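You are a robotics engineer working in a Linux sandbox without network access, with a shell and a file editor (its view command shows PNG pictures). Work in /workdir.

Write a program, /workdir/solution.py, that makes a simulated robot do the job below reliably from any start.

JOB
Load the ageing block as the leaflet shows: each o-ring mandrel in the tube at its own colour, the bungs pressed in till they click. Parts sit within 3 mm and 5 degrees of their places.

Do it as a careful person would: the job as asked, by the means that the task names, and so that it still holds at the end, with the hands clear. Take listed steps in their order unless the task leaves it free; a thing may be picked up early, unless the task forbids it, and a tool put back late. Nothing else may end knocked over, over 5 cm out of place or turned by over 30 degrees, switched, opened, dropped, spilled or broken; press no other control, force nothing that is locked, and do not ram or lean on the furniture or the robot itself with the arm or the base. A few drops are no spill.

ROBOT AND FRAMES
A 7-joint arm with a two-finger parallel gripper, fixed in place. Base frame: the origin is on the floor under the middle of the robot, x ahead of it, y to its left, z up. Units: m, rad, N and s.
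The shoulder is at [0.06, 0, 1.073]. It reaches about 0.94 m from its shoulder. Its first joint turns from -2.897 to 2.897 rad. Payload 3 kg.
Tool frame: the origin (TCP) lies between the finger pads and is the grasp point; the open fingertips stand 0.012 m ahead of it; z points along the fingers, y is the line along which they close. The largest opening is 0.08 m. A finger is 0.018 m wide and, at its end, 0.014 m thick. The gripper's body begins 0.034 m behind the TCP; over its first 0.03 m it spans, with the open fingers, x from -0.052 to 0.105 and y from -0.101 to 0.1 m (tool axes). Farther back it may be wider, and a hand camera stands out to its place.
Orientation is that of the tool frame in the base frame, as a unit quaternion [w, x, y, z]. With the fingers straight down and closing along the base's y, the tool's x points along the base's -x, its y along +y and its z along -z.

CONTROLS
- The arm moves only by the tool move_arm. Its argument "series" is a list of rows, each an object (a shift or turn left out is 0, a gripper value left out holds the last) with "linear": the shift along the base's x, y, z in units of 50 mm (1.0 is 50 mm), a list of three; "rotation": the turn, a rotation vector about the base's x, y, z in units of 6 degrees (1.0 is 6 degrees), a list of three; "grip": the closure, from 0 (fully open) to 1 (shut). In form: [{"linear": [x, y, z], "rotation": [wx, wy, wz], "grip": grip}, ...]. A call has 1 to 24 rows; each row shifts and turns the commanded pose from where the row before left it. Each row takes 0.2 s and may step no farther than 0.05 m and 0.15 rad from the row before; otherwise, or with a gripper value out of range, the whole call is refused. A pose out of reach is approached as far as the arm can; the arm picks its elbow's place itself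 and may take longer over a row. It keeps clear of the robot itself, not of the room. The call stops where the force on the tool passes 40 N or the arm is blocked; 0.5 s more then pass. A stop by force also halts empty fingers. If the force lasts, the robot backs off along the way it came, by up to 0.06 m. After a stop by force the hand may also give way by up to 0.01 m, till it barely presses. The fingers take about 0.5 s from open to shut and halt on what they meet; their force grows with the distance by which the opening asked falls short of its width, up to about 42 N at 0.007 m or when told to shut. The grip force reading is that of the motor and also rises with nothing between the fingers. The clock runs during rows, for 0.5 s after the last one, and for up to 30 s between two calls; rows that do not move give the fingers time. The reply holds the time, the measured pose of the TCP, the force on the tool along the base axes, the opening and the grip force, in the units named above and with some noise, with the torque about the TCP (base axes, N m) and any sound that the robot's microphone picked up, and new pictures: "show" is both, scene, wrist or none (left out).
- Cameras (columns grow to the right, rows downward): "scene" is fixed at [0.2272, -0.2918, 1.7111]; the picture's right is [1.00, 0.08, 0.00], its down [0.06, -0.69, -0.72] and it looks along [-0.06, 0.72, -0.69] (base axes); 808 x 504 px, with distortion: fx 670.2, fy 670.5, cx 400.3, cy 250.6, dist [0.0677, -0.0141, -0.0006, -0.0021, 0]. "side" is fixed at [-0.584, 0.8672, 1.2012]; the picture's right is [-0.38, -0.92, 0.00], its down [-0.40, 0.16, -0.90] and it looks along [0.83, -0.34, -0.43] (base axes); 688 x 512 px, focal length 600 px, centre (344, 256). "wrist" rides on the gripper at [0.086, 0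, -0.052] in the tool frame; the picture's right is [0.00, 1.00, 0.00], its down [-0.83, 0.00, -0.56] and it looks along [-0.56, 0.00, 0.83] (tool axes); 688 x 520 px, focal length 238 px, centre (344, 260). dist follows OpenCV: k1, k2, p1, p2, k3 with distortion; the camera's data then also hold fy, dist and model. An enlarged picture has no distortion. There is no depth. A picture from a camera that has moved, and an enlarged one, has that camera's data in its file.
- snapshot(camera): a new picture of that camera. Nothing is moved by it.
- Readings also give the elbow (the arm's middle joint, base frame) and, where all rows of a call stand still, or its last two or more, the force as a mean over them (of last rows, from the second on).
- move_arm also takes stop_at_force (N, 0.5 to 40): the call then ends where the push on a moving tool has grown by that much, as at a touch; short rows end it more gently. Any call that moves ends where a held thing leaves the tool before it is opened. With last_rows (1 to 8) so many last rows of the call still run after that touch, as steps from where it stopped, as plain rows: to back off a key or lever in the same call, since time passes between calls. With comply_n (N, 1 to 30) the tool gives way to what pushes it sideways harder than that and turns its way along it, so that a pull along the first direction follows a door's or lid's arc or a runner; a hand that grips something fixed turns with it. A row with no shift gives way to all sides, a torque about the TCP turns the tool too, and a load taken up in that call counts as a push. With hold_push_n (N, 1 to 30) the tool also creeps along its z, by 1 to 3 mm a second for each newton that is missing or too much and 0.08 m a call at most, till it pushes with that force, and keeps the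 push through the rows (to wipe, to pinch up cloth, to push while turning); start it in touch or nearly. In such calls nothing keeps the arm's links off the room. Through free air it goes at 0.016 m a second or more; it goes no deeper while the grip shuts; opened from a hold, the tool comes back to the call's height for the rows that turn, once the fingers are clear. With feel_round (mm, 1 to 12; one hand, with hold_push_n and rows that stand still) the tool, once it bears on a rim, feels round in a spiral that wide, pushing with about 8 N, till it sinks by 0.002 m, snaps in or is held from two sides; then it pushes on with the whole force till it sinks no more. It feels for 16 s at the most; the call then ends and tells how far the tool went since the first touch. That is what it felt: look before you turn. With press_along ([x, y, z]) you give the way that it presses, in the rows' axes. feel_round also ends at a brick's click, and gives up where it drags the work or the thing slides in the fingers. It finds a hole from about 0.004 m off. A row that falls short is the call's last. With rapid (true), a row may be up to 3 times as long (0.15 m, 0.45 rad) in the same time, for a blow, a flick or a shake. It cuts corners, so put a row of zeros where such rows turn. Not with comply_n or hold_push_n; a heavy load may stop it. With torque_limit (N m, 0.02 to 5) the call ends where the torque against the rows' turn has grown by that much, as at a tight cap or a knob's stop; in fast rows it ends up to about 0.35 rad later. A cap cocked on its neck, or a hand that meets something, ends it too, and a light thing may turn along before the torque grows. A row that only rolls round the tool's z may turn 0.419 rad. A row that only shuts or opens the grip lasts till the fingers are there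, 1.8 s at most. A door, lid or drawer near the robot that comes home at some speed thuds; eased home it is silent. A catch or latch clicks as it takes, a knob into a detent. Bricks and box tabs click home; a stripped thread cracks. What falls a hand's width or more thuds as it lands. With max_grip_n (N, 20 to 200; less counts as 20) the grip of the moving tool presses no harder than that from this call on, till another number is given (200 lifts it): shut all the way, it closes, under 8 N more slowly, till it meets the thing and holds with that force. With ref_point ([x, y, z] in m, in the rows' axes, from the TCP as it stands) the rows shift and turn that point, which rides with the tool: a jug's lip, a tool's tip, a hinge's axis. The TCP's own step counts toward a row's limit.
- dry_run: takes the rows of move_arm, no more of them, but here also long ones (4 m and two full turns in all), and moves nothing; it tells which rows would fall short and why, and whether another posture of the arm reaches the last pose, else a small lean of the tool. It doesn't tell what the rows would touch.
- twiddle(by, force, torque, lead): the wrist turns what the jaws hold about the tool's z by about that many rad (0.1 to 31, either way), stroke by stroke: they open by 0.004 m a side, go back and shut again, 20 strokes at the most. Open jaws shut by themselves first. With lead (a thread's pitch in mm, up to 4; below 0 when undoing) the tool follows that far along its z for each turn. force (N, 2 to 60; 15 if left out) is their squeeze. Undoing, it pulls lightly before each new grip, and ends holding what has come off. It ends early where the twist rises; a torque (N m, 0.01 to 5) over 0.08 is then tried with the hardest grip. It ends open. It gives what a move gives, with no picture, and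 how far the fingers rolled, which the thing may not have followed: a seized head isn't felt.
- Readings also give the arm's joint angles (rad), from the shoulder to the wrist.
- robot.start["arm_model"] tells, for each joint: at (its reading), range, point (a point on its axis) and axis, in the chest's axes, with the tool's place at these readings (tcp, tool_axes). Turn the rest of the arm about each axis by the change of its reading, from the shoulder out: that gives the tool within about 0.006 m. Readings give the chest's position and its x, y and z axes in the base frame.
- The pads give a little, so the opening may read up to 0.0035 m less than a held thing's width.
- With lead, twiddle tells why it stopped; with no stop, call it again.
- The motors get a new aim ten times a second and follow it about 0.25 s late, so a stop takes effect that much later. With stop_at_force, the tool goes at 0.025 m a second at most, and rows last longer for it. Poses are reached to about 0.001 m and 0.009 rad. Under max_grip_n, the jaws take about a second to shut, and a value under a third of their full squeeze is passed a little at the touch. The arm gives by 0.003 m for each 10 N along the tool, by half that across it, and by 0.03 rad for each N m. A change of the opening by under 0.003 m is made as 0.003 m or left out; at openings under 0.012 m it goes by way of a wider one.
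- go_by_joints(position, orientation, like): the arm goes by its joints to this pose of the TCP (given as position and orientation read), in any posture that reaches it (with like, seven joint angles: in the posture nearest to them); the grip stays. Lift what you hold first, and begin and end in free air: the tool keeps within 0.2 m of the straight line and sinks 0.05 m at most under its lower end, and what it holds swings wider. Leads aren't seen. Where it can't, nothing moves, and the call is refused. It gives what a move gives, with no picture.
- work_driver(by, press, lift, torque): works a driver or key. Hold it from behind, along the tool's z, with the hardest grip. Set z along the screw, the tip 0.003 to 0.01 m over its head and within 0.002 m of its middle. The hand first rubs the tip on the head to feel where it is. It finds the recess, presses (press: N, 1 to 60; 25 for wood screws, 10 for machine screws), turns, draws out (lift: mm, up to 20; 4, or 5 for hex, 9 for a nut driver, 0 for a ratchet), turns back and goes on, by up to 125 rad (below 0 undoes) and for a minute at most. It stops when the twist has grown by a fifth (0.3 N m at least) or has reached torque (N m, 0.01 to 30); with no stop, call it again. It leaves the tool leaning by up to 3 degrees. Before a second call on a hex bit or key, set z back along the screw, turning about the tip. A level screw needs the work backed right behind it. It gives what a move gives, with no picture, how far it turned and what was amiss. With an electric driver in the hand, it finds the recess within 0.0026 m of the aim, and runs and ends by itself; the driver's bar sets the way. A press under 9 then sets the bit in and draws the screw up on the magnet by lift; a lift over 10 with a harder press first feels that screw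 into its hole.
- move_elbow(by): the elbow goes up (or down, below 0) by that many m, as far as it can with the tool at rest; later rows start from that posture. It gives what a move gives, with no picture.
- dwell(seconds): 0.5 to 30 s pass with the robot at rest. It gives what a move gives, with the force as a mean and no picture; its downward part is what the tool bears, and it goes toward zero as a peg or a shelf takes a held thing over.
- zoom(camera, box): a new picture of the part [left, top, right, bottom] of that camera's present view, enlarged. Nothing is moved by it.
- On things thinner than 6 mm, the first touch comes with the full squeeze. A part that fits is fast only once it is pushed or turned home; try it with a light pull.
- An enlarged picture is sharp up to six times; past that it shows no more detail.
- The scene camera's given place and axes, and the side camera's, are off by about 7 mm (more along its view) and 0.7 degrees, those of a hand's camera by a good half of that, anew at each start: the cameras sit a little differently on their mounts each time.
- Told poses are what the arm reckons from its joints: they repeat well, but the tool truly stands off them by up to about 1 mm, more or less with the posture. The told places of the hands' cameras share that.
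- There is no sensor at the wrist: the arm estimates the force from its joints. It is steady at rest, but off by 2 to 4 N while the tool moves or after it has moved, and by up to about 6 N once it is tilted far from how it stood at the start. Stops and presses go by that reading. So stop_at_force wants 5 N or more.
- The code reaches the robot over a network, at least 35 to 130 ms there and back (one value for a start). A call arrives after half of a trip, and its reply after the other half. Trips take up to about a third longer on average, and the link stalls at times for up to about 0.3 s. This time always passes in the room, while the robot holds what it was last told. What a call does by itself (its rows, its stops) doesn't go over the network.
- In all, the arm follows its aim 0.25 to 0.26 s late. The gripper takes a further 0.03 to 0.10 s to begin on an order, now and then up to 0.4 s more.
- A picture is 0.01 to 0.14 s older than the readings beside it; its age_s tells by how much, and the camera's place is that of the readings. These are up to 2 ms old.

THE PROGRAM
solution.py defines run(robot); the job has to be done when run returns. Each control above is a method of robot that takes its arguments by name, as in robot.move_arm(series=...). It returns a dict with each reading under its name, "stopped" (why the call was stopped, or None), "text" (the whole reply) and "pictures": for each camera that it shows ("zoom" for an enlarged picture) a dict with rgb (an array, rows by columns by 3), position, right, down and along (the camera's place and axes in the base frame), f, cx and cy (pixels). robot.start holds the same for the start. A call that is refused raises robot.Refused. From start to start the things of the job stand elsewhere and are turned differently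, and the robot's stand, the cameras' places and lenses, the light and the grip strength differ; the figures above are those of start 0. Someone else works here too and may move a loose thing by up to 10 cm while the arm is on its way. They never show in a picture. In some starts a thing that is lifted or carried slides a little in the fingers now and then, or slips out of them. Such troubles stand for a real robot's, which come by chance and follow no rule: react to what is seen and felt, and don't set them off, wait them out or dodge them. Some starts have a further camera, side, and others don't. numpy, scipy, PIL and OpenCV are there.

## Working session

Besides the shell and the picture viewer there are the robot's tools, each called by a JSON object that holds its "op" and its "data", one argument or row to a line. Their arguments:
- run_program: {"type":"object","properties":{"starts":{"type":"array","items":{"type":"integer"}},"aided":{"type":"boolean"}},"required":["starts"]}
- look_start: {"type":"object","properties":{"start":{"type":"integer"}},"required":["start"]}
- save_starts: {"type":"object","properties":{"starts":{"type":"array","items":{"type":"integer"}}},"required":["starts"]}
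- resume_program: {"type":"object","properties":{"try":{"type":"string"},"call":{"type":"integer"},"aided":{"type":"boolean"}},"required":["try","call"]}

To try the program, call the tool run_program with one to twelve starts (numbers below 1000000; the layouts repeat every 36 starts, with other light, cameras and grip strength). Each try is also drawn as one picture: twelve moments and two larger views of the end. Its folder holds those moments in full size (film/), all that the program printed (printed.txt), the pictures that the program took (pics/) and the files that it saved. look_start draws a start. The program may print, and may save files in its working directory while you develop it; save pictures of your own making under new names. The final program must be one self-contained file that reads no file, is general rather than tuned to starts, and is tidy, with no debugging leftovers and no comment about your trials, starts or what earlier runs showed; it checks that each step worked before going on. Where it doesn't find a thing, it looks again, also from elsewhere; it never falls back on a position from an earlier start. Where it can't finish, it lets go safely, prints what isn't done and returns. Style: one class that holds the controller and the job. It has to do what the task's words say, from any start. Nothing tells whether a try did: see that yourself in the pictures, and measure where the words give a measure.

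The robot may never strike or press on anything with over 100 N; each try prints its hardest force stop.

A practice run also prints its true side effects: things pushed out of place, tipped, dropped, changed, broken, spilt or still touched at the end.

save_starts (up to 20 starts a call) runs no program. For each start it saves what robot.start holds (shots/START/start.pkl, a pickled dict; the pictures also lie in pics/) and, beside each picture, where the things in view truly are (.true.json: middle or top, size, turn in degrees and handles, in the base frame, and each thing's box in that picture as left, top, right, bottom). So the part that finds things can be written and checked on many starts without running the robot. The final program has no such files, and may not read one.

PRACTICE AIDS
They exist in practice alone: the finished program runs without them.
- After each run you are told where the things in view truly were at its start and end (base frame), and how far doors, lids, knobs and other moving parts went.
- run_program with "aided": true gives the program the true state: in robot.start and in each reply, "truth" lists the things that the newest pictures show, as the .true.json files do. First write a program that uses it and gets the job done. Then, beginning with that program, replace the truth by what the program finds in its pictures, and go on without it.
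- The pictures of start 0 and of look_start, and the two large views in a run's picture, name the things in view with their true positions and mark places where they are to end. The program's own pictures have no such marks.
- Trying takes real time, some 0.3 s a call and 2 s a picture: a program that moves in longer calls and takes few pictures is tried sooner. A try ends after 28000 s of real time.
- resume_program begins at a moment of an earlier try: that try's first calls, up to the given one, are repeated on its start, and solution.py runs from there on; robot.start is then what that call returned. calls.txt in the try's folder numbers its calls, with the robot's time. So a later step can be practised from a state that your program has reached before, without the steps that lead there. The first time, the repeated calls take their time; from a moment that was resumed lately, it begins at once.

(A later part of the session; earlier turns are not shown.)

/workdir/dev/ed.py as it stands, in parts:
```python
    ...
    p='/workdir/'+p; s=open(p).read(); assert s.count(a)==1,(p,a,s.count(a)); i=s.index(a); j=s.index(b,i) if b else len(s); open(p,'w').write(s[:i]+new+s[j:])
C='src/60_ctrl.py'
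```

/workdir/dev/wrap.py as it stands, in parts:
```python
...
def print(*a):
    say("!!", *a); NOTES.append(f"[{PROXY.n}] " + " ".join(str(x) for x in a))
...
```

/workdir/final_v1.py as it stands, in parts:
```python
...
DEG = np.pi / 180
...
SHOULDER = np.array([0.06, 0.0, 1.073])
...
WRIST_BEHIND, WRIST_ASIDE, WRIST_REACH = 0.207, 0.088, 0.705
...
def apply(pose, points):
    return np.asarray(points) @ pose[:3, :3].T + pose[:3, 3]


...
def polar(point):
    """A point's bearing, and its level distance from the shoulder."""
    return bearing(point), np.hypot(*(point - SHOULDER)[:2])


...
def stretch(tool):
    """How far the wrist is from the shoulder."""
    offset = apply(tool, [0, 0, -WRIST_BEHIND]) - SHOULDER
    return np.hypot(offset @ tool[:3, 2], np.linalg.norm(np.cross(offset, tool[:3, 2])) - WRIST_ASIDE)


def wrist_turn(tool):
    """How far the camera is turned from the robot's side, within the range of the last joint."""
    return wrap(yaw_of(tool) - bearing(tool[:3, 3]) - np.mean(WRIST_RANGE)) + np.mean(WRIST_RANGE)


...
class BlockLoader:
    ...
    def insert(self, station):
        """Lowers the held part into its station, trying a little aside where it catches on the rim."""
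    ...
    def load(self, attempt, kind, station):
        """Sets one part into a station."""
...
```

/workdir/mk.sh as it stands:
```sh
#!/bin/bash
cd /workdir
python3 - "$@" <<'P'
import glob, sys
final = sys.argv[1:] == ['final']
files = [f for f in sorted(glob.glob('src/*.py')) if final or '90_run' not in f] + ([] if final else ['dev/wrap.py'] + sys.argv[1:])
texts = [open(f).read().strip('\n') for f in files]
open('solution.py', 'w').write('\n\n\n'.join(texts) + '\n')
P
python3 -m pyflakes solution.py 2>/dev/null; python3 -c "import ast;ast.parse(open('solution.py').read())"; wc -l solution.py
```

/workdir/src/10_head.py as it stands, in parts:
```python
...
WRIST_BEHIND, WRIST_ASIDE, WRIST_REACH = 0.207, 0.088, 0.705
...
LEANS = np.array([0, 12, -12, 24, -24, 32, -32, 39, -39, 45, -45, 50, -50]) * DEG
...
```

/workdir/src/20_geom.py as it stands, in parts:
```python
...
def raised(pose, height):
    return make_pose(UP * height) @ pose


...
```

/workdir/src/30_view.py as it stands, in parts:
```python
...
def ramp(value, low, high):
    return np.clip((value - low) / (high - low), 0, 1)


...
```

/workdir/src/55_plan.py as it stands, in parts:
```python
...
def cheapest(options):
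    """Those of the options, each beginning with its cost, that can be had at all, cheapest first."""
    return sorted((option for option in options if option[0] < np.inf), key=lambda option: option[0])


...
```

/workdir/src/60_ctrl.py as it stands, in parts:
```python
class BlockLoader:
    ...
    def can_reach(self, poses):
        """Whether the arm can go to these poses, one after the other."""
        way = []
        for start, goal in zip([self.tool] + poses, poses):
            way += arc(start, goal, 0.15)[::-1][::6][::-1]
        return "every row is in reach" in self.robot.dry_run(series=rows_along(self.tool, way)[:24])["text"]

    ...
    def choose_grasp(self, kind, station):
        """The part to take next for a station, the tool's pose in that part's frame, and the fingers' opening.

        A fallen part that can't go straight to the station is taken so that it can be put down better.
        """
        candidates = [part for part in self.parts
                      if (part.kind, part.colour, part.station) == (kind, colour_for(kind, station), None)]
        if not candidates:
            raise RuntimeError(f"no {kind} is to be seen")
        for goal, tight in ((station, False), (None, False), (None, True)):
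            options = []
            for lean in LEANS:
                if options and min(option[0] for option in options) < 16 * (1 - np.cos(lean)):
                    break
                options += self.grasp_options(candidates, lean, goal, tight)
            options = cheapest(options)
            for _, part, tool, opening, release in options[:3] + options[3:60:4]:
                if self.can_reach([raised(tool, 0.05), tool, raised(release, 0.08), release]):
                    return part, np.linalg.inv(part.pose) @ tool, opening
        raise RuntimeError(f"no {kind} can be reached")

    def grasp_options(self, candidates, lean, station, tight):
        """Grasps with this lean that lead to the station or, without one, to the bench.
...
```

```bash
cd /workdir; cat src/55_plan.py src/10_head.py dev/x_near.py dev/wrap.py
```

```text
def box_points(box, step, margin=0.0):
    """Points all over a box that is grown by a margin."""
    low, high = box.low - margin, box.high + margin
    points = lattice(*[np.linspace(a, b, int(np.ceil((b - a) / step)) + 1) for a, b in zip(low, high)])
    return apply(box.pose, points[(np.isclose(points, low) | np.isclose(points, high)).any(1)])


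@functools.cache
def hull_points(kind):
    """Points all round a part, in its own frame."""
    length = KINDS[kind].length
    rings = [[[0.0, 0.0, length]]]
    for height in np.linspace(0, length, int(length / (6 * MM)) + 2):
        row = round(height * 1e4) + 10
        radius = section(kind)[max(row - 25, 0): row + 25].any(0).nonzero()[0].max() * 1e-4 + 0.3 * MM
        rings.append(heading(np.arange(12) * 30 * DEG) * radius + UP * height)
    return np.concatenate(rings)


def height_over(box, floor):
    """How far boxes stay over a level."""
    middles = apply(box.pose, (box.low + box.high) / 2)
    return (middles[:, 2] - (box.high - box.low) / 2 @ np.abs(box.pose[2, :3])).min() - floor


def clearance(box, points):
    """How far boxes stay from the points, up to 30 mm; negative with one inside."""
    local = apply(np.linalg.inv(box.pose), points)
    local = local[((local > box.low.min(0) - 0.03) & (local < box.high.max(0) + 0.03)).all(1)][:, None]
    return np.maximum(box.low - local, local - box.high).max(-1).min(initial=0.03)


def stretch(tool):
    """How far the wrist is from the shoulder."""
    offset = apply(tool, [0, 0, -WRIST_BEHIND]) - SHOULDER
    return np.hypot(offset @ tool[:3, 2], np.linalg.norm(np.cross(offset, tool[:3, 2])) - WRIST_ASIDE)


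def wrist_turn(tool):
    """How far the camera is turned from the robot's side, within the range of the last joint."""
    return wrap(yaw_of(tool) - bearing(tool[:3, 3]) - np.mean(WRIST_RANGE)) + np.mean(WRIST_RANGE)


def facing(position, turn=0.0, lean=0.0):
    """The tool's pose at a position, with the camera turned that far from the robot's side."""
    return make_pose(position, tool_axes(bearing(position) + np.pi + turn, lean))


def pose_cost(tool, opening, obstacles, floor):
    """How awkward a pose is for the arm; infinite where it can't be reached or the hand doesn't fit."""
    turn = wrist_turn(tool)
    if not (WRIST_RANGE[0] < turn < WRIST_RANGE[1] and stretch(tool) < WRIST_REACH and tool[2, 2] < -0.45):
        return np.inf
    hand = hand_box(tool, opening)
    room = clearance(hand, obstacles)
    if min(room, height_over(hand, floor)) < 1 * MM:
        return np.inf
    return (6 * ramp(room, 12 * MM, 0) ** 2 + (turn / (150 * DEG)) ** 2 + 8 * (1 + tool[2, 2])
            + 1.5 * ramp(stretch(tool), WRIST_REACH - 0.04, WRIST_REACH))


def cheapest(options):
    """Those of the options, each beginning with its cost, that can be had at all, cheapest first."""
    return sorted((option for option in options if option[0] < np.inf), key=lambda option: option[0])


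def off_floor(tool, floor):
    """The tool's pose, raised as far as needed for the fingertips to clear a level."""
    return raised(tool, max(0.0, 1.5 * MM - height_over(tip_box(tool, 0.0), floor)))


def grasps(part, lean, floor, tight=False):
    """The tool's poses that have a part's top end between the pads, with the tool leaning so far.

    In a tight place the fingers may also take a lying part elsewhere, less deep, askew and rolled about it.
    """
    model, axis, lying = KINDS[part.kind], part.pose[:3, 2], is_lying(part.pose)
    ways = [(15 * MM if tilt_of(part.pose) > 135 * DEG else model.hold, 0.0, 0.0, 0.0)]
    if tight and lying:
        ways = lattice(np.linspace(model.length + 3 * MM, 3 * MM, 7), np.array([0, 5, 9]) * MM,
                       np.array([0, 15, -15]) * DEG, np.array([0, 20, -20]) * DEG)
    tools = []
    for (hold, shallow, skew, roll), yaw in itertools.product(ways, np.arange(0, 360, 180 if lying else 10) * DEG):
        axes = Rotation.from_rotvec(axis * roll).as_matrix() @ tool_axes(yaw_of(part.pose) + yaw + skew, lean)
        tips = np.abs(axis @ axes) @ [FINGER_WIDTH / 2, 0, FINGERTIP]
        tool = make_pose(axis_point(part, hold - FINGERTIP + tips) - axes[:, 2] * shallow, axes)
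        tools.append(tool if shallow else off_floor(tool, floor))
    return tools


def width_between(tool, points):
    """How far the fingers have to be open to pass over the points of a part."""
    local = np.abs(apply(np.linalg.inv(tool), points) + [0, 0, FINGERTIP])
    return 2 * local[(local[:, 0] < FINGER_WIDTH / 2 + 1 * MM) & (local[:, 2] < 2 * FINGERTIP), 1].max(initial=0.0)


def line(start, goal, step):
    """Poses along the straight way between two poses that are turned alike, or nearly."""
    shift, turn = goal[:3, 3] - start[:3, 3], Rotation.from_matrix(goal[:3, :3] @ start[:3, :3].T).as_rotvec()
    count = int(max(np.linalg.norm(shift) / step, np.linalg.norm(turn) / ROW_TURN)) + 1
    return list(shifted(start, start[:3, 3], np.arange(1, count + 1)[:, None] / count * np.r_[shift, turn]))


def arc(start, goal, step):
    """Poses along a way that swings round the robot and keeps the last joint within its range."""
    ends = np.array([[*polar(pose[:3, 3])[::-1], pose[2, 3], wrist_turn(pose)] for pose in (start, goal)])
    leans = [Rotation.from_matrix(facing(pose[:3, 3], wrist_turn(pose))[:3, :3].T @ pose[:3, :3]).as_rotvec()
             for pose in (start, goal)]
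    change = ends[1] - ends[0]
    length = np.linalg.norm(change[:3] * [1, ends[:, 0].max(), 1])
    turn = np.hypot(change[1] + change[3], np.linalg.norm(leans[1] - leans[0]))
    poses = []
    for share in np.linspace(0, 1, int(max(length / step, turn / ROW_TURN)) + 2)[1:]:
        radius, angle, height, turn = ends[0] + share * change
        position = SHOULDER * [1, 1, 0] + heading(angle) * radius + UP * height
        poses.append(facing(position, turn) @ make_pose([0, 0, 0], leans[0] + share * (leans[1] - leans[0])))
    return poses


def rows_along(start, poses):
    """The rows of move_arm that lead through the poses."""
    return [{"linear": ((pose[:3, 3] - last[:3, 3]) / (50 * MM)).tolist(),
             "rotation": (Rotation.from_matrix(pose[:3, :3] @ last[:3, :3].T).as_rotvec() / (6 * DEG)).tolist()}
            for last, pose in zip([start] + poses, poses)]


"""Loads the tube ageing block: tubes, mandrels by colour, bungs, vent pipes.

Everything is located with the hand camera, which is first calibrated on the block.
Parts are found by their colours and measured by fitting their outlines to edges.
Grasps and paths are chosen against a model of the hand and of what stands on the bench.
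A pose is a 4 x 4 matrix; a part's frame has its origin in the foot and z along its axis.
"""
import functools
import itertools
from types import SimpleNamespace as Record

import cv2
import numpy as np
from scipy.optimize import least_squares
from scipy.spatial.transform import Rotation

MM = 0.001
DEG = np.pi / 180
UP = np.array([0.0, 0.0, 1.0])

# The robot.
SHOULDER = np.array([0.06, 0.0, 1.073])
CAMERA_MOUNT = np.array([0.086, 0.0, -0.052])
FULL_OPENING = 80 * MM
FINGERTIP, FINGER_WIDTH = 12 * MM, 18 * MM
WRIST_BEHIND, WRIST_ASIDE, WRIST_REACH = 0.207, 0.088, 0.705
WRIST_RANGE = (-100 * DEG, 190 * DEG)
ROW_SHIFT, ROW_TURN = 35 * MM, 0.12
GRASP_GAP, TIGHT_GAP, RELEASE_GAP = 16 * MM, 5 * MM, 8 * MM
LEANS = np.array([0, 12, -12, 24, -24, 32, -32, 39, -39, 45, -45, 50, -50]) * DEG

# The bench's height only guides the first look; the views from above clear the leaflet by this height.
USUAL_BENCH_HEIGHT = 0.73
OVERHEAD = 0.31

# The block; its frame lies in the middle of its top, with x along the stations.
STATIONS = ("red", "black", "blue", "green")
BLOCK_SIZE = np.array([240, 75, 55]) * MM
STATION_X = (np.arange(4) - 1.5) * 57.2 * MM
HOLE_Y, HOLE_RADIUS = 9 * MM, 16.8 * MM
PATCH_Y, PATCH_SIZE = -23.5 * MM, np.array([38, 19]) * MM

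# The leaflet's face: width, length up the slope, lean from the vertical.
LEAFLET_WIDTH, LEAFLET_LENGTH, LEAFLET_LEAN = 0.425, 0.303, 30 * DEG

# Which way each material's logarithmic RGB differs from a neutral grey.
TINTS = {
    "red": (0.8, -0.35, -0.45),
    "green": (-0.45, 0.8, -0.35),
    "blue": (-0.7, 0.0, 0.7),
    "black": (-0.4, -0.4, -0.4),
    "rubber": (0.6, 0.2, -0.8),
    "glass": (-0.8, 0.55, 0.25),
    "band": (0.5, 0.0, -0.5),
    "plain": (0.0, 0.0, 0.0),
}

# Colours as they differ from the bench's: brightness, red over green, yellow over blue; and their spread.
SHADE_AXES = np.array([[1 / 3, 1 / 3, 1 / 3], [1, -1, 0], [0.5, 0.5, -1]], np.float32)
SHADES = {
    "bench": ((-0.05, 0.0, 0.0), (0.2, 0.035, 0.045)),
    "card": ((-0.2, 0.075, 0.135), (0.5, 0.04, 0.055)),
    "slate": ((-0.6, 0.02, 0.04), (0.3, 0.04, 0.045)),
    "glass": ((-0.55, -0.16, 0.02), (0.4, 0.07, 0.08)),
    "rubber": ((-0.25, 0.18, 0.44), (0.35, 0.08, 0.14)),
    "red": ((-0.8, 0.65, 0.52), (0.7, 0.25, 0.22)),
    "green": ((-0.9, -0.35, 0.2), (0.6, 0.17, 0.11)),
    "blue": ((-0.8, -0.22, -0.43), (0.6, 0.14, 0.2)),
    "black": ((-1.6, 0.05, 0.06), (0.55, 0.1, 0.1)),
}

# The square holders of tubes and pipes, each with four holes; `floor` is the height of a part's foot in a hole.
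HOLDERS = {
    "tube": Record(width=110 * MM, pitch=62 * MM, floor=4 * MM),
    "pipe": Record(width=70 * MM, pitch=46 * MM, floor=5 * MM),
}
HOLDER_HEIGHT = 22 * MM

# The grid on which views of the bench are compared.
CELL = 3 * MM

# The sideways nudges to try in setting a part in, along the tool's x and y.
NUDGES = np.array([(0, 0), (0, 0), (2, 0), (-2, 0), (0, 2), (0, -2), (4, 0), (-4, 0)]) * MM

# How far a bung is twisted, and how high over its seat; then each push's forces, and how far it goes on after them.
TWIST, TWIST_HEIGHT = 85 * DEG, 6 * MM
PUSHES = (((16, 25), 0.0), ((16, 25, 30), 0.0), ((16, 25, 30), 2 * MM), ((16, 25, 30), 3.5 * MM))

# The share of its width that a bung keeps where it gives in the grip.
BUNG_SQUASH = 0.81




def EXPERIMENT(job):
    rng = np.random.default_rng(0); out = []
    for _ in range(500):
        r, a = rng.uniform(0.2, 0.38), bearing(job.tool[:3, 3]) + rng.uniform(-1.2, 0.5)
        tool = facing(SHOULDER * [1, 1, 0] + heading(a) * r + UP * rng.uniform(0.75, 0.93), rng.uniform(-100, 190) * DEG, rng.choice([0, 0, 12, -12, 24, -24, 32, -32]) * DEG)
        ok = job.can_reach([tool]); out.append((tool, ok, job.robot.texts[-1]))
    pickle.dump(out, open("near.pkl", "wb"))
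_run = run
def run(robot):
    robot.start = {**robot.move_arm(series=[{}]), "pictures": robot.snapshot(camera="wrist")["pictures"]}
    _run(robot)


import pickle, time, traceback
np.set_printoptions(precision=1, suppress=True, linewidth=200)
LOG = []
LINES = []
MUTE = []
DROP = {}
LIMIT = [9]
def say(*a):
    LINES.append(" ".join(str(x) for x in a))

class Proxy:
    def __init__(s, robot):
        s._r = robot; s.start = robot.start; s.Refused = robot.Refused; s.n = 0; s.texts = []; s.truth = robot.start.get("truth"); s.t = 0; s.fmax = 0
    def __getattr__(s, name):
        f = getattr(s._r, name)
        def g(**k):
            r = f(**k); s.n += 1
            if r.get("truth"): s.truth = r["truth"]
            s.t = r.get("t", s.t); s.fmax = max(s.fmax, r.get("force", [0, 0, 0])[2])
            s.texts.append(f"#{s.n} {name} { {a: (len(b) if a == 'series' else b) for a, b in k.items()} } " + " | ".join(f"{a}={r[a]}" for a in r if a not in ("text", "pictures", "truth", "chest position", "chest axes", "elbow", "moment", "orientation") and r[a] is not None and not a.startswith("joints allow")))
            if name == "dry_run": s.texts.append(r["text"])
            if r.get("heard"): say("   heard", r["heard"], "call", s.n)
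            if r.get("stopped") and "as much as was asked" not in r["stopped"]: say("   STOP", s.n, r["stopped"][:150])
            return r
        return g

def _wrapfit(name):
    f = globals()[name]
    def g(view, *a, **k):
        import copy
        a0 = copy.deepcopy(a)
        pose, sup = f(view, *a, **k)
        if MUTE: return pose, sup
        LOG.append((name, view.call, view.tool, view.opening, view.mount, None, a0, k, pose, sup))
        if name == "fit_held":
            G = np.linalg.inv(view.tool) @ pose; L = [0, 0, KINDS[a[0].kind].length]
            say(f"   held#{view.call} {sup:.2f} dfoot", (G - a[1])[:3, 3] * 1e3, "dtop", (apply(G, L) - apply(a[1], L)) * 1e3)
        elif name == "fit_resting":
            L = [0, 0, KINDS[a[0].kind].length]
            say(f"   {a[0].kind}#{view.call} {sup:.2f} dfoot", (pose - a0[0].pose)[:3, 3] * 1e3, "dtop", (apply(pose, L) - apply(a0[0].pose, L)) * 1e3)
        else:
            say(f"   block#{view.call} {sup:.2f} d", (pose - a0[0])[:3, 3] * 1e3)
        return pose, sup
    globals()[name] = g
for _n in ("fit_held", "fit_resting", "fit_block"): _wrapfit(_n)

class Probe(BlockLoader):
    def tag(s, v):
        v.call = s.robot.n; v.mount = s.mount; LOG.append(("view", v.call, v.tool, v.opening)); return v
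    def look(s): return s.tag(super().look())
    def zoom(s, *a): return s.tag(super().zoom(*a))
    def read_bench(s, views):
        LOG.append(("read_bench", [v.call for v in views], pickle.loads(pickle.dumps({k: v for k, v in vars(s).items() if k != "robot"})), s.robot.truth))
        super().read_bench(views)
        say("bench", list(s.holders), " ".join(f"{(p.colour or p.kind)[:3]}{'' if p.pose[2,2]>.9 else '~'}:{p.score:.2f}" for p in s.parts if p.station is None), "call", s.robot.n)
        for p in [p for p in s.leads if (p.kind, p.colour) in s.missing() and s.is_free(middle_of(p))][:4]: say("   lead", p.kind, round(p.score, 2), middle_of(p) * 1e3, "tilt", round(tilt_of(p.pose) / DEG), "yaw", round(yaw_of(p.pose) / DEG))
    def choose_grasp(s, kind, station):
        t = time.time(); part, hold, op = super().choose_grasp(kind, station); tool = part.pose @ hold
        say(f"{kind} {station} tilt {round(tilt_of(part.pose) / DEG)} call {s.robot.n} t {s.robot.t}: at", (part.pose[:3, 3] * 1e3).round(), "turn", round(wrist_turn(tool) / DEG), "lean", round(np.arcsin(-tool[2, 0]) / DEG), "hold", (hold[:3, 3] * 1e3).round(), "open", round(op * 1e3), "plan s", round(time.time() - t, 1))
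        return part, hold, op
    def load(s, attempt, kind, station):
        LOG.append(("state", s.robot.n, pickle.loads(pickle.dumps({k: v for k, v in vars(s).items() if k != "robot"})), kind, station, attempt))
        s.now = (kind, station)
        super().load(attempt, kind, station)
    def persist(s, tries, *a):
        return super().persist(min(tries, LIMIT[0]), *a)
    def approach(s, station):
        s.dropping = DROP.pop(s.now, None)
        return super().approach(station)
    def glide(s, poses, opening=None, from_row=0):
        if getattr(s, "dropping", None) is not None and s.held:
            k, s.dropping = min(s.dropping, len(poses) - 1), None
            w = KINDS[s.held.kind].width; kind = s.held.kind; s.held = None
            s.follow(poses[:k + 1], w + 8 * MM, k - 1)
            s.lost_at = s.tool[:3, 3]; say("DROPPED at", s.lost_at * 1e3)
            raise RuntimeError(f"the {kind} was dropped for the test")
        super().glide(poses, opening, from_row)
    def note(s, reply):
        if getattr(s, "robot", None) is not None and s.robot.texts and s.robot.texts[-1].split()[1] == "move_elbow": say("   elbow", np.round(s.joints, 2), "->", np.round(reply["joint angles"], 2))
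        s.force = np.array(reply["force"])
        return super().note(reply)
    def inspect(s, point):
        n = s.robot.n; t = time.time(); st = pickle.loads(pickle.dumps({k: v for k, v in vars(s).items() if k != "robot"}))
        say("inspect", point * 1e3, "missing", s.missing()); MUTE.append(1)
        try: r = super().inspect(point)
        finally: MUTE.pop()
        LOG.append(("inspect", [l[1] for l in LOG if l[0] == "view" and l[1] > n], st, point, s.robot.truth))
        say("   ->", r, "calls", n, s.robot.n, "s", round(time.time() - t))
        return r
    def adopt(s, candidates):
        n = len(s.parts); super().adopt(candidates)
        if MUTE:
            for p in s.parts[n:]: say("   found", p.kind, p.colour, round(p.score, 2), middle_of(p) * 1e3, "tilt", round(tilt_of(p.pose) / DEG), "yaw", round(yaw_of(p.pose) / DEG))
    def insert(s, station):
        r = super().insert(station)
        kind = s.held.kind
        say("   in: turn", round(wrist_turn(s.tool) / DEG), "foot-seat", ((s.tool @ s.grip)[:3, 3] - s.seat(kind, station)) * 1e3, "w", s.opening)
        return r
    def put_down(s):
        say("put down call", s.robot.n); super().put_down(); p = s.parts[-1]; say("   rest", p.pose[:3, 3] * 1e3, "tilt", round(tilt_of(p.pose) / DEG))
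    def is_seated(s, kind, station):
        r = super().is_seated(kind, station)
        if not r: say("   not seated", kind, station)
        return r
    def push(s, *a):
        say("   pushed: from", round(((s.tool @ s.grip)[2, 3] - s.seat("bung", 0)[2]) * 1e3, 1), s.force.round())
        super().push(*a)
        say("   pushed", max(a[0]), "foot z", round(((s.tool @ s.grip)[2, 3] - s.seat("bung", 0)[2]) * 1e3, 1), "turn", round(wrist_turn(s.tool) / DEG), "snapped", s.snapped, "Fmax", s.robot.fmax); s.robot.fmax = 0

def print(*a):
    say("!!", *a); NOTES.append(f"[{PROXY.n}] " + " ".join(str(x) for x in a))
NOTES = []
STATE = None
EXPERIMENT = lambda job: job.do_job()

def run(robot):
    global PROXY
    import builtins
    PROXY = Proxy(robot); t = time.time()
    if STATE:
        import base64, zlib
        PROXY.start = {**robot.move_arm(series=[{}]), "pictures": robot.snapshot(camera="wrist")["pictures"]}
    job = Probe(PROXY)
    if STATE:
        vars(job).update({k: v for k, v in pickle.loads(zlib.decompress(base64.b64decode(STATE))).items() if k not in ("tool", "opening", "force")})
        Probe.get_bearings = lambda s, attempt: None
    try:
        EXPERIMENT(job)
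    except Exception:
        NOTES.append(traceback.format_exc()[-900:])
    open("detail.txt", "w").write("\n".join(LINES + NOTES)); open("texts.txt", "w").write("\n".join(PROXY.texts))
    pickle.dump(LOG, open("log.pkl", "wb"))
    builtins.print("\n".join(NOTES[-12:])); builtins.print("loaded", len(job.loaded()), "clicked", len(job.clicked), "calls", PROXY.n, "real", round(time.time() - t))
```

```bash
cd /workdir; cat > dev/t40.py <<'E'
import pickle, sys, numpy as np, collections, re
sys.path.insert(0,'.')
import final_v1 as S
from final_v1 import *
out = pickle.load(open('runs/038_start27/near.pkl','rb'))
cats = collections.Counter()
rows=[]
for tool, ok, text in out:
    if ok: c='ok'
    elif 'body' in text: c='body'
    elif 'joint 4' in text: c='j4'
    else: c='other'
    cats[c]+=1
    rows.append((c, stretch(tool), polar(tool[:3,3])[1], tool[2,3], wrist_turn(tool)/DEG, np.arcsin(-tool[2,0])/DEG, np.linalg.norm(apply(tool,[0,0,-WRIST_BEHIND])-SHOULDER), text))
print(cats)
for c in cats:
    s=np.array([r[1] for r in rows if r[0]==c]); print(c, np.percentile(s,[0,5,25,50,75,95,100]).round(3))
for c in cats:
    for r in [r for r in rows if r[0]==c][:4]: print(c, np.round(r[1:7],3), r[7][:400])
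edges=np.arange(0.1,0.36,0.01)
for a in edges:
    sel=[r for r in rows if a<=r[1]<a+0.01]
    print(round(a,2), collections.Counter(r[0] for r in sel))
E
python3 dev/t40.py
```

```text
Counter({'ok': 387, 'body': 69, 'j4': 34, 'other': 10})
ok [0.112 0.159 0.209 0.246 0.284 0.35  0.412]
body [0.078 0.101 0.132 0.153 0.169 0.196 0.262]
j4 [0.043 0.063 0.112 0.141 0.151 0.184 0.202]
other [0.109 0.113 0.137 0.162 0.183 0.251 0.278]
ok [  0.251   0.315   0.757 -95.207  -0.      0.333] every row is in reach
ok [ 0.234  0.364  0.881 57.651 32.     0.32 ] every row is in reach
ok [  0.374   0.368   0.75  148.647  24.      0.462] every row is in reach
ok [ 0.247  0.331  0.905 57.024 -0.     0.334] every row is in reach
body [  0.181   0.224   0.845 -10.03  -12.      0.268] would fall short: row 1 (row 1: the arm would meet the robot's body; short by 0.012 m and 0.017 rad; another posture of the arm reaches the last pose)
body [  0.144   0.261   0.831 130.934 -24.      0.221] would fall short: row 3 (row 3: the arm would meet the robot's body; short by 0.025 m and 0.105 rad; another posture of the arm reaches the last pose)
body [ 0.163  0.29   0.891 20.25  12.     0.25 ] would fall short: row 1 (row 1: the arm would meet the robot's body; short by 0.027 m and 0.052 rad; another posture of the arm reaches the last pose)
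body [  0.147   0.207   0.861 -91.774 -32.      0.234] would fall short: row 2 (row 2: the arm would meet the robot's body; short by 0.032 m and 0.122 rad; another posture of the arm reaches the last pose)
j4 [  0.146   0.209   0.786 -73.682  -0.      0.224] would fall short: row 2 (row 2: joint 4 at its end (1 is at the shoulder); short by 0.018 m and 0.07 rad; another posture of the arm reaches the last pose)
j4 [ 9.30000e-02  2.35000e-01  8.58000e-01  1.79103e+02 -2.40000e+01
  1.53000e-01] would fall short: row 5 (row 5: joint 4 at its end (1 is at the shoulder); short by 0.063 m and 0.628 rad; another posture of the arm reaches the last pose)
j4 [  0.136   0.217   0.786 134.36  -32.      0.196] would fall short: row 4 (row 4: joint 4 at its end (1 is at the shoulder); short by 0.018 m and 0.122 rad; no clear posture reaches the last pose from here; it does with the tool turned by [-0.052, 0.262, 0.0] rad about the base axes)
j4 [ 1.41000e-01  2.03000e-01  7.84000e-01  1.82905e+02 -0.00000e+00
  2.19000e-01] would fall short: row 5 (row 5: joint 4, 7 at its end (1 is at the shoulder); short by 0.045 m and 0.401 rad; another posture of the arm reaches the last pose)
other [  0.157   0.304   0.871 -42.141  32.      0.236] would fall short: row 2 (row 2: joint 7 at its end (1 is at the shoulder); short by 0.054 m and 0.175 rad; another posture of the arm reaches the last pose)
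other [  0.109   0.219   0.821 -32.63   24.      0.167] would fall short: row 2 (row 2: joint 7 at its end (1 is at the shoulder); short by 0.084 m and 0.175 rad; no clear posture reaches the last pose from here; it does with the tool turned by [-0.227, -0.052, -0.105] rad about the base axes)
other [  0.188   0.301   0.82  -52.213  24.      0.266] would fall short: row 1 (row 1: joint 7 at its end (1 is at the shoulder); short by 0.061 m and 0.105 rad; no clear posture reaches the last pose from here; it does with the tool turned by [-0.175, -0.157, -0.105] rad about the base axes)
other [  0.217   0.291   0.789 -78.212  24.      0.301] would fall short: row 2 (row 2: joint 1, 7 at its end (1 is at the shoulder); short by 0.011 m and 0.035 rad; another posture of the arm reaches the last pose)
0.1 Counter({'body': 4, 'j4': 2, 'other': 1})
0.11 Counter({'body': 3, 'ok': 2, 'j4': 2, 'other': 1})
0.12 Counter({'body': 7, 'ok': 4, 'j4': 4})
0.13 Counter({'body': 6, 'ok': 4, 'j4': 1, 'other': 1})
0.14 Counter({'j4': 9, 'body': 6, 'ok': 2})
0.15 Counter({'body': 14, 'ok': 9, 'j4': 4, 'other': 2})
0.16 Counter({'body': 10, 'ok': 10, 'j4': 2, 'other': 2})
0.17 Counter({'ok': 12, 'body': 6, 'j4': 1})
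0.18 Counter({'ok': 19, 'body': 4, 'j4': 2, 'other': 1})
0.19 Counter({'ok': 20, 'body': 4})
0.2 Counter({'ok': 17, 'j4': 1})
0.21 Counter({'ok': 23, 'other': 1})
0.22 Counter({'ok': 34})
0.23 Counter({'ok': 29})
0.24 Counter({'ok': 24})
0.25 Counter({'ok': 21, 'body': 1})
0.26 Counter({'ok': 27, 'body': 1})
0.27 Counter({'ok': 26, 'other': 1})
0.28 Counter({'ok': 18})
0.29 Counter({'ok': 17})
0.3 Counter({'ok': 16})
0.31 Counter({'ok': 10})
0.32 Counter({'ok': 8})
0.33 Counter({'ok': 10})
0.34 Counter({'ok': 5})
0.35 Counter({'ok': 7})
```

```bash
cd /workdir; ls runs | tail -25; ls runs/037_start27; grep -n -A1 "dry_run" runs/037_start27/texts.txt | grep -v "^--" | grep -v "^[0-9]*:#" | cut -c1-330 | tail -40; cat runs/037_start27/detail.txt | tail -30
```

```text
034_start113
034_start90
034_start91
035_start114
035_start115
035_start116
035_start117
035_start118
035_start119
035_start120
035_start121
035_start122
035_start123
036_start20
036_start21
036_start22
036_start23
036_start24
036_start25
036_start26
036_start27
036_start28
036_start29
037_start27
038_start27
calls.txt
detail.txt
film
film.png
log.pkl
pics
printed.txt
solution.py
texts.txt
322-would fall short: row 2, 3 (row 2: joint 4, 7 at its end (1 is at the shoulder); short by 0.034 m and 0.14 rad; another posture of the arm reaches the last pose)
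324-would fall short: row 2 (row 2: the arm would meet the robot's body; short by 0.022 m and 0.052 rad; another posture of the arm reaches the last pose)
326-would fall short: row 1 (row 1: the arm would meet the robot's body; short by 0.022 m and 0.017 rad; another posture of the arm reaches the last pose)
328-would fall short: row 1 (row 1: the arm would meet the robot's body; short by 0.024 m and 0.017 rad; another posture of the arm reaches the last pose)
330-would fall short: row 2 (row 2: the arm would meet the robot's body; short by 0.024 m and 0.052 rad; another posture of the arm reaches the last pose)
332-would fall short: row 2 (row 2: joint 4 at its end (1 is at the shoulder); short by 0.023 m and 0.087 rad; another posture of the arm reaches the last pose)
334-would fall short: row 3 (row 3: joint 4 at its end (1 is at the shoulder); short by 0.023 m and 0.14 rad; another posture of the arm reaches the last pose)
336-would fall short: row 4 (row 4: the arm would meet the robot's body; short by 0.023 m and 0.175 rad; another posture of the arm reaches the last pose)
338-would fall short: row 4 (row 4: the arm would meet the robot's body; short by 0.023 m and 0.209 rad; another posture of the arm reaches the last pose)
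340-would fall short: row 5, 6 (row 5: joint 4, 7 at its end (1 is at the shoulder); short by 0.023 m and 0.244 rad; another posture of the arm reaches the last pose)
342-would fall short: row 2, 3 (row 2: the arm would meet the robot's body; short by 0.058 m and 0.262 rad; another posture of the arm reaches the last pose)
344-would fall short: row 2, 3 (row 2: joint 4, 7 at its end (1 is at the shoulder); short by 0.046 m and 0.14 rad; another posture of the arm reaches the last pose)
346-would fall short: row 1, 2 (row 1: the arm would meet the robot's body; short by 0.04 m and 0.07 rad; another posture of the arm reaches the last pose)
348-would fall short: row 1, 2 (row 1: the arm would meet the robot's body; short by 0.04 m and 0.07 rad; no clear posture reaches the last pose from here; it does with the tool turned by [-0.105, -0.209, -0.105] rad about the base axes)
350-every row is in reach
352-would fall short: row 2 (row 2: joint 4 at its end (1 is at the shoulder); short by 0.04 m and 0.175 rad; another posture of the arm reaches the last pose)
354-would fall short: row 3 (row 3: the arm would meet the robot's body; short by 0.003 m and 0.017 rad; another posture of the arm reaches the last pose)
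356-every row is in reach
358-every row is in reach
360-every row is in reach
362-would fall short: row 2 (row 2: joint 4 at its end (1 is at the shoulder); short by 0.017 m and 0.07 rad; another posture of the arm reaches the last pose)
364-every row is in reach
366-every row is in reach
368-every row is in reach
370-every row is in reach
372-every row is in reach
374-would fall short: row 3 (row 3: joint 4 at its end (1 is at the shoulder); short by 0.009 m and 0.052 rad; another posture of the arm reaches the last pose)
376-would fall short: row 4, 5 (row 4: joint 4 at its end (1 is at the shoulder); short by 0.03 m and 0.227 rad; another posture of the arm reaches the last pose)
378-would fall short: row 5 (row 5: the arm would meet the robot's body; short by 0.038 m and 0.349 rad; another posture of the arm reaches the last pose)
380-would fall short: row 6 (row 6: the arm would meet the robot's body; short by 0.04 m and 0.0 rad; no clear posture reaches the last pose from here; it does with the tool turned by [0.105, 0.209, 0.105] rad about the base axes)
382-would fall short: row 3, 4 (row 3: the arm would meet the robot's body; short by 0.05 m and 0.244 rad; another posture of the arm reaches the last pose)
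384-would fall short: row 2, 3 (row 2: joint 7 at its end (1 is at the shoulder); short by 0.134 m and 0.489 rad; no clear posture reaches the last pose from here; it does with the tool turned by [-0.367, -0.017, -0.367] rad about the base axes)
386-would fall short: row 2, 3 (row 2: joint 4 at its end (1 is at the shoulder); short by 0.099 m and 0.262 rad; no clear posture reaches the last pose from here; it does with the tool turned by [-0.14, 0.227, 0.0] rad about the base axes)
388-would fall short: row 2, 3 (row 2: the arm would meet the robot's body; short by 0.067 m and 0.175 rad; no clear posture reaches the last pose from here; it does with the tool turned by [0.087, 0.175, 0.192] rad about the base axes)
390-would fall short: row 2, 3 (row 2: the arm would meet the robot's body; short by 0.047 m and 0.175 rad; another posture of the arm reaches the last pose)
392-every row is in reach
394-every row is in reach
396-every row is in reach
398-every row is in reach
400-every row is in reach
```

```bash
cd /workdir; tail -5 runs/036_start27/calls.txt | cut -c1-300; grep -n "dry_run" runs/036_start27/calls.txt | head -60 | cut -c1-200; cat runs/036_start27/printed.txt
```

```text
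604 782.0 s move_arm
605 784.0 s move_arm
606 784.1 s zoom
607 787.6 s move_arm
608 788.5 s move_elbow
27:27 58.5 s dry_run
37:37 70.4 s dry_run
48:48 87.9 s dry_run
58:58 99.1 s dry_run
69:69 117.0 s dry_run
79:79 129.2 s dry_run
91:91 149.9 s dry_run
100:100 160.0 s dry_run
111:111 178.6 s dry_run
121:121 189.0 s dry_run
132:132 206.3 s dry_run
141:141 217.6 s dry_run
152:152 235.2 s dry_run
161:161 245.8 s dry_run
172:172 263.4 s dry_run
173:173 263.5 s dry_run
174:174 263.7 s dry_run
175:175 263.8 s dry_run
176:176 263.9 s dry_run
177:177 264.0 s dry_run
178:178 264.2 s dry_run
179:179 264.3 s dry_run
180:180 264.4 s dry_run
181:181 264.6 s dry_run
182:182 264.9 s dry_run
183:183 265.0 s dry_run
184:184 265.1 s dry_run
185:185 265.4 s dry_run
186:186 265.6 s dry_run
187:187 265.7 s dry_run
211:211 305.9 s dry_run
212:212 306.0 s dry_run
213:213 306.1 s dry_run
214:214 306.2 s dry_run
215:215 306.4 s dry_run
216:216 306.5 s dry_run
217:217 306.6 s dry_run
218:218 306.8 s dry_run
219:219 306.9 s dry_run
220:220 307.0 s dry_run
221:221 307.3 s dry_run
222:222 307.4 s dry_run
223:223 307.6 s dry_run
224:224 307.9 s dry_run
225:225 308.0 s dry_run
226:226 308.1 s dry_run
250:250 350.9 s dry_run
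251:251 351.0 s dry_run
252:252 351.1 s dry_run
253:253 351.3 s dry_run
254:254 351.4 s dry_run
255:255 351.5 s dry_run
256:256 351.6 s dry_run
257:257 351.8 s dry_run
258:258 351.9 s dry_run
259:259 352.0 s dry_run
260:260 352.4 s dry_run
261:261 352.5 s dry_run
262:262 352.6 s dry_run
263:263 353.0 s dry_run
Setback: no mandrel can be reached.
Setback: no mandrel can be reached.
Setback: no mandrel can be reached.
Setback: no mandrel can be reached.
Setback: no mandrel can be reached.
Setback: no mandrel can be reached.
Setback: no mandrel can be reached.
Setback: a bung isn't where it was.
Not done: the green station, from its mandrel on.
```

```bash
cd /workdir; sed -n 1,60p runs/037_start27/texts.txt | cut -c1-420 | head -70; cat runs/037_start27/printed.txt; grep -n "def EXPERIMENT" -A25 runs/037_start27/solution.py
```

```text
#1 dry_run {'series': 3} would fall short=row 3 (row 3: joint 4 at its end (1 is at the shoulder); short by 0.016 m and 0.0 rad; another posture of the arm reaches the last pose)
would fall short: row 3 (row 3: joint 4 at its end (1 is at the shoulder); short by 0.016 m and 0.0 rad; another posture of the arm reaches the last pose)
#2 dry_run {'series': 3} would fall short=row 3 (row 3: joint 4 at its end (1 is at the shoulder); short by 0.016 m and 0.0 rad; another posture of the arm reaches the last pose)
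would fall short: row 3 (row 3: joint 4 at its end (1 is at the shoulder); short by 0.016 m and 0.0 rad; another posture of the arm reaches the last pose)
#3 dry_run {'series': 2} would fall short=row 2 (row 2: joint 4 at its end (1 is at the shoulder); short by 0.018 m and 0.0 rad; another posture of the arm reaches the last pose)
would fall short: row 2 (row 2: joint 4 at its end (1 is at the shoulder); short by 0.018 m and 0.0 rad; another posture of the arm reaches the last pose)
#4 dry_run {'series': 2} would fall short=row 2 (row 2: joint 4 at its end (1 is at the shoulder); short by 0.019 m and 0.0 rad; another posture of the arm reaches the last pose)
would fall short: row 2 (row 2: joint 4 at its end (1 is at the shoulder); short by 0.019 m and 0.0 rad; another posture of the arm reaches the last pose)
#5 dry_run {'series': 3} would fall short=row 3 (row 3: joint 4 at its end (1 is at the shoulder); short by 0.019 m and 0.0 rad; another posture of the arm reaches the last pose)
would fall short: row 3 (row 3: joint 4 at its end (1 is at the shoulder); short by 0.019 m and 0.0 rad; another posture of the arm reaches the last pose)
#6 dry_run {'series': 3} would fall short=row 3 (row 3: the arm would meet the robot's body; short by 0.019 m and 0.0 rad; another posture of the arm reaches the last pose)
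would fall short: row 3 (row 3: the arm would meet the robot's body; short by 0.019 m and 0.0 rad; another posture of the arm reaches the last pose)
#7 dry_run {'series': 4} would fall short=row 4 (row 4: joint 4 at its end (1 is at the shoulder); short by 0.019 m and 0.0 rad; another posture of the arm reaches the last pose)
would fall short: row 4 (row 4: joint 4 at its end (1 is at the shoulder); short by 0.019 m and 0.0 rad; another posture of the arm reaches the last pose)
#8 dry_run {'series': 5} would fall short=row 5 (row 5: joint 4 at its end (1 is at the shoulder); short by 0.019 m and 0.0 rad; another posture of the arm reaches the last pose)
would fall short: row 5 (row 5: joint 4 at its end (1 is at the shoulder); short by 0.019 m and 0.0 rad; another posture of the arm reaches the last pose)
#9 dry_run {'series': 5} would fall short=row 5 (row 5: joint 4 at its end (1 is at the shoulder); short by 0.019 m and 0.0 rad; another posture of the arm reaches the last pose)
would fall short: row 5 (row 5: joint 4 at its end (1 is at the shoulder); short by 0.019 m and 0.0 rad; another posture of the arm reaches the last pose)
#10 dry_run {'series': 6} would fall short=row 6 (row 6: joint 4 at its end (1 is at the shoulder); short by 0.019 m and 0.0 rad; another posture of the arm reaches the last pose)
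would fall short: row 6 (row 6: joint 4 at its end (1 is at the shoulder); short by 0.019 m and 0.0 rad; another posture of the arm reaches the last pose)
#11 dry_run {'series': 3} every row is in reach=
every row is in reach
#12 dry_run {'series': 3} would fall short=row 2, 3 (row 2: joint 7 at its end (1 is at the shoulder); short by 0.038 m and 0.14 rad; another posture of the arm reaches the last pose)
would fall short: row 2, 3 (row 2: joint 7 at its end (1 is at the shoulder); short by 0.038 m and 0.14 rad; another posture of the arm reaches the last pose)
#13 dry_run {'series': 2} would fall short=row 1, 2 (row 1: the arm would meet the robot's body; short by 0.026 m and 0.052 rad; no clear posture reaches the last pose from here; it does with the tool turned by [-0.244, 0.07, -0.07] rad about the base axes)
would fall short: row 1, 2 (row 1: the arm would meet the robot's body; short by 0.026 m and 0.052 rad; no clear posture reaches the last pose from here; it does with the tool turned by [-0.244, 0.07, -0.07] rad about the base axes)
#14 dry_run {'series': 2} every row is in reach=
every row is in reach
#15 dry_run {'series': 3} every row is in reach=
every row is in reach
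#16 dry_run {'series': 3} every row is in reach=
every row is in reach
#17 dry_run {'series': 4} every row is in reach=
every row is in reach
#18 dry_run {'series': 5} every row is in reach=
every row is in reach
#19 dry_run {'series': 5} every row is in reach=
every row is in reach
#20 dry_run {'series': 6} every row is in reach=
every row is in reach
#21 dry_run {'series': 3} every row is in reach=
every row is in reach
#22 dry_run {'series': 3} every row is in reach=
every row is in reach
#23 dry_run {'series': 2} every row is in reach=
every row is in reach
#24 dry_run {'series': 2} every row is in reach=
every row is in reach
#25 dry_run {'series': 3} every row is in reach=
every row is in reach
#26 dry_run {'series': 3} every row is in reach=
every row is in reach
#27 dry_run {'series': 4} every row is in reach=
every row is in reach
#28 dry_run {'series': 5} every row is in reach=
every row is in reach
#29 dry_run {'series': 5} every row is in reach=
every row is in reach
#30 dry_run {'series': 6} would fall short=row 6 (row 6: the arm would meet the robot's body; short by 0.04 m and 0.0 rad; another posture of the arm reaches the last pose)
would fall short: row 6 (row 6: the arm would meet the robot's body; short by 0.04 m and 0.0 rad; another posture of the arm reaches the last pose)
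[0.195, 0.26] radius 0.293
would fall short: row 2 (row 2: joint 4 at its end (1 is at the shoulder); short by 0.019 m and 0.0 rad; another posture of the arm reaches the last pose)
  lean 0  . . . . . . . . . .
  lean 24  + . . + + + + + + +
  lean -24  + + + + + + + + + .
  lean 45  . . . . . + + + + +
[0.06, 0.25] radius 0.25
  lean 0  . . . . . . . . . .
  lean 24  . . . . + . + + + +
  lean -24  + + + + + + . . . .
  lean 45  . . . . . + + + + +
[0.25, 0.17] radius 0.255
  lean 0  . . . . . . . . . .
  lean 24  . . . . + . + + + +
  lean -24  + + + + + + . . + .
  lean 45  . . . . . + + + + +
[0.3, 0.0] radius 0.24
  lean 0  . . . . . . . . . .
  lean 24  . . . . . . . + + +
  lean -24  + + + + + + . . . .
  lean 45  + . . . . . + + + +
[0.17, 0.22] radius 0.246
  lean 0  . . . . . . . . . .
  lean 24  . . . . + . . + + +
  lean -24  . + + + + + . . . .
  lean 45  . . . . . + + + + +
29 would fall short: row # (row #: the arm would meet the robot's body; short by # m and # rad; another posture of the arm reaches the last pose)
28 would fall short: row #, # (row #: the arm would meet the robot's body; short by # m and # rad; another posture of the arm reaches the last pose)
21 would fall short: row # (row #: joint # at its end (# is at the shoulder); short by # m and # rad; another posture of the arm reaches the last pose)
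10 would fall short: row #, # (row #: joint #, # at its end (# is at the shoulder); short by # m and # rad; another posture of the arm reaches the last pose)
6 would fall short: row #, # (row #: the arm would meet the robot's body; short by # m and # rad; no clear posture reaches the last pose from here; it does with the tool turned by [-#, #, -#] rad about the base axes)

loaded 0 clicked 0 calls 200 real 42
2008:def EXPERIMENT(job):
2009-    import builtins, collections
2010-    texts = collections.Counter()
2011-    for xy in ([0.195, 0.26], [0.06, 0.25], [0.25, 0.17], [0.30, 0.0], [0.17, 0.22]):
2012-        builtins.print(xy, "radius", round(polar(np.array([*xy, 0]))[1], 3))
2013-        for lean in (0, 24, -24, 45):
2014-            row = ""
2015-            for turn in range(-90, 190, 30):
2016-                tool = facing(np.array([*xy, 0.792]), turn * DEG, lean * DEG)
2017-                ok = job.can_reach([raised(tool, 0.05), tool]); row += " +" if ok else " ."
2018-                if not ok: texts[re.sub(r"[\d.]+", "#", job.robot.texts[-1])[:300]] += 1; last = job.robot.texts[-1]
2019-                if not ok and xy[0] == 0.195 and lean == 0 and turn == 0: builtins.print(last)
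2020-            builtins.print("  lean", lean, row)
2021-    for t, n in texts.most_common(5): builtins.print(n, t)
2022-import re
2023-STATE = None
2024-_run = run
2025-def run(robot):
2026-    robot.start = {**robot.move_arm(series=[{}]), "pictures": robot.snapshot(camera="wrist")["pictures"]}
2027-    _run(robot)
```

```bash
cd /workdir; cat >> dev/t40.py <<'E'
print()
for lean in (0,12,-12,24,-24,32,-32):
    sel=sorted([r for r in rows if abs(r[5]-lean)<1], key=lambda r:r[1])
    print(lean, " ".join(f"{r[1]*1e3:.0f}{'' if r[0]=='ok' else r[0][0].upper()}" for r in sel if r[1]<0.28))
E
python3 dev/t40.py | tail -8; grep -n "joint angles" runs/038_start27/texts.txt | head -2 | cut -c1-400; head -3 runs/037_start27/calls.txt; grep -c . runs/037_start27/calls.txt;  head -3 runs/038_start27/calls.txt; sed -n '168,174p' runs/037_start27/calls.txt
```

```text
0 120J 123B 124B 127B 128B 129B 132B 138B 138B 140B 141J 142B 146J 147B 149J 150J 152 152B 155B 155 156B 156B 159B 159 160 161B 162 163 163 167B 171 172B 173 173 175 176B 178 181B 181 182B 185 186 186 186 187B 191 191 196 199 200 203 206 207 209 211 213 214 215 216 219 220 224 224 225 226 226 228 229 230 231 232 232 235 236 238 239 241 241 243 244 246 247 248 249 249 251 251 252 256 258 258 262 263 263 264 264 265 266 266 267 269 270 272 273 274 274 275 278 279 279
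12 86B 91J 104B 124 128J 129B 133O 138B 141J 151J 153B 153B 156B 158 161B 162B 163B 166 166J 168B 170 171 173B 173 176 183 190 192 193 195 195 200 200 201 219 222 224 225 225 226 231 233 240 246 249 250 270 271 274 276 277
-12 116B 126J 138B 154B 159B 181 181B 181 185 188 198 201 202 204 208 211 211 211 213 214 216 229 229 230 235 235 239 246 247 249 253 258 259 265 266 267 272 273 278
24 65J 104J 109O 110B 115B 117O 133 143 152J 153B 166 167 169B 173B 187 188O 194 195 195 198B 202 202J 205 212 216 216 217 217O 220 222 223 228 228 235 236 237 246 253 254 257 261 262 273
-24 58J 85B 93J 101B 124 130 142B 144B 151B 151B 158B 163B 171 173B 182 183 184 190 190 195 201 205 209 210 214 216 220 223 223 229 230 230 233 237 248 249 255 257 263 264 266 268
32 43J 109B 112J 112 129 132 138 140J 140B 143J 148J 149J 149J 151O 152 156 157 157O 164 168O 170B 170O 170J 179 179 179 182J 182 187 189J 191B 192B 195 198B 200 206 218 222 222 223 226 227 229 229 232 234 236 242 244 247 250 251 254 257 259 259 266 271 278O 279 279
-32 78B 95J 102B 102J 113J 114 123B 128J 129 136J 141 147B 157 157J 161 161J 169B 169 173B 182 192 196 208 218 220 226 227 230 232 233 236 238 239 249 256 258 259B 261 262 262B 264 266 267 268 269 270 274 276 276 278
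1 5.4 s move_arm
2 5.6 s snapshot
3 9.9 s move_arm
373
1 5.4 s move_arm
2 5.6 s snapshot
3 9.9 s move_arm
168 260.3 s move_arm
169 261.4 s move_arm
170 263.0 s move_arm
171 263.1 s zoom
172 264.0 s move_arm
173 264.1 s snapshot
174 264.3 s dry_run
```

```bash
cd /workdir; grep -c . runs/038_start27/calls.txt; grep -n dry_run runs/038_start27/calls.txt | head -1; python3 - <<'E'
import pickle, json,glob
print(sorted(glob.glob('runs/037_start27/pics/*.json'))[-2:], sorted(glob.glob('runs/038_start27/pics/*.json'))[-2:])
print(open(sorted(glob.glob('runs/037_start27/pics/*.json'))[-1]).read()[:900])
print(open(sorted(glob.glob('runs/038_start27/pics/*.json'))[-1]).read()[:900])
s=pickle.load(open(glob.glob('shots/*/start.pkl')[0],'rb'))
print(s['arm_model'])
print([k for k in s])
E
```

```text
673
27:27 58.5 s dry_run
['runs/037_start27/pics/201_zoom.json', 'runs/037_start27/pics/204_wrist.json'] ['runs/038_start27/pics/202_zoom.json', 'runs/038_start27/pics/204_wrist.json']
{"position": [0.1839, 0.4552, 0.9268], "right": [-0.7677, 0.6408, -0.0006], "down": [0.5317, 0.6374, 0.5578], "along": [0.3579, 0.4279, -0.83], "f": 237.6, "cx": 344.0, "cy": 260.0, "age_s": 0.095}
{"position": [0.1836, 0.4552, 0.9267], "right": [-0.7678, 0.6408, -0.0008], "down": [0.5316, 0.6376, 0.5577], "along": [0.3579, 0.4277, -0.8301], "f": 237.6, "cx": 344.0, "cy": 260.0, "age_s": 0.095}
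{'at': [0.01239, -0.14259, 0.00524, 2.45568, -0.0014, 0.82449, 0.0185], 'range': [[-2.86234, 2.86234], [-1.72788, 1.72788], [-2.86234, 2.86234], [0.10472, 3.03687], [-2.86234, 2.86234], [-0.57596, 3.12414], [-3.64774, 2.07694]], 'point': [[0.06, 0.0, 0.0], [0.06, 0.0, 0.0], [0.0151, -0.0006, 0.3128], [0.0967, 0.0009, 0.3245], [0.4354, 0.0068, 0.1258], [0.4354, 0.0068, 0.1258], [0.5239, 0.0082, 0.0191]], 'axis': [[0.0, 0.0, 1.0], [-0.0125, 0.9999, 0.0], [-0.1422, -0.0018, 0.9898], [-0.0177, 0.9998, -0.0008], [0.7369, 0.0126, -0.6759], [-0.0187, 0.9998, -0.0018], [0.0042, -0.0017, -1.0]], 'slides': [False, False, False, False, False, False, False], 'tcp': [0.5243, 0.008, -0.0809], 'tool_axes': [[-1.0, -0.0001, -0.0042], [-0.0001, 1.0, -0.0017], [0.0042, -0.0017, -1.0]]}
['stopped', 'text', 't', 'position', 'orientation', 'force', 'moment', 'grip_width', 'finger_force', 'joint angles', 'elbow', 'chest position', 'chest axes', 'pictures', 'arm_model']
```

```bash
cd /workdir; cp -r src src_old5; cat dev/ed.py; grep -n "def ramp" -A4 src/*.py; python3 - <<'E'
import re
p='src/60_ctrl.py'; s=open(p).read()
old=s[s.index("            options = []\n            for lean in LEANS:"):s.index("        raise RuntimeError(f\"no {kind} can be reached\")")]
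new='''            options = []
            for lean, least_to_come in zip(LEANS, [*16 * (1 - np.cos(LEANS[1:])), np.inf]):
                options = cheapest(options + self.grasp_options(candidates, lean, goal, tight))
                best = [option for option in options if option[0] < least_to_come]
                for _, part, tool, opening, release in best[:3] + best[3:60:4]:
                    if self.can_reach([raised(tool, 0.05), tool, raised(release, 0.08), release]):
                        return part, np.linalg.inv(part.pose) @ tool, opening
                options = options[len(best):]
'''
s=s.replace(old,new); open(p,'w').write(s)
p='src/55_plan.py'; s=open(p).read()
old='''            + 1.5 * ramp(stretch(tool), WRIST_REACH - 0.04, WRIST_REACH))
'''
new='''            + 1.5 * ramp(stretch(tool), WRIST_REACH - 0.04, WRIST_REACH)
            + 4 * ramp(stretch(raised(tool, 0.06)), WRIST_NEAREST + 0.02, WRIST_NEAREST - 0.02))
'''
assert old in s; s=s.replace(old,new); open(p,'w').write(s)
p='src/10_head.py'; s=open(p).read()
old='WRIST_BEHIND, WRIST_ASIDE, WRIST_REACH = 0.207, 0.088, 0.705\n'
new='WRIST_BEHIND, WRIST_ASIDE = 0.207, 0.088\nWRIST_NEAREST, WRIST_REACH = 0.213, 0.705\n'
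assert old in s; s=s.replace(old,new); open(p,'w').write(s)
E
./mk.sh
```

```text
def sub(p,a,b):
    p='/workdir/'+p; s=open(p).read(); assert s.count(a)==1,(p,a,s.count(a)); open(p,'w').write(s.replace(a,b))
def between(p,a,b,new):
    p='/workdir/'+p; s=open(p).read(); assert s.count(a)==1,(p,a,s.count(a)); i=s.index(a); j=s.index(b,i) if b else len(s); open(p,'w').write(s[:i]+new+s[j:])
C='src/60_ctrl.py'
src/30_view.py:43:def ramp(value, low, high):
src/30_view.py-44-    return np.clip((value - low) / (high - low), 0, 1)
src/30_view.py-45-
src/30_view.py-46-
src/30_view.py-47-def peaks(score, floor, distance):
2006 solution.py
```

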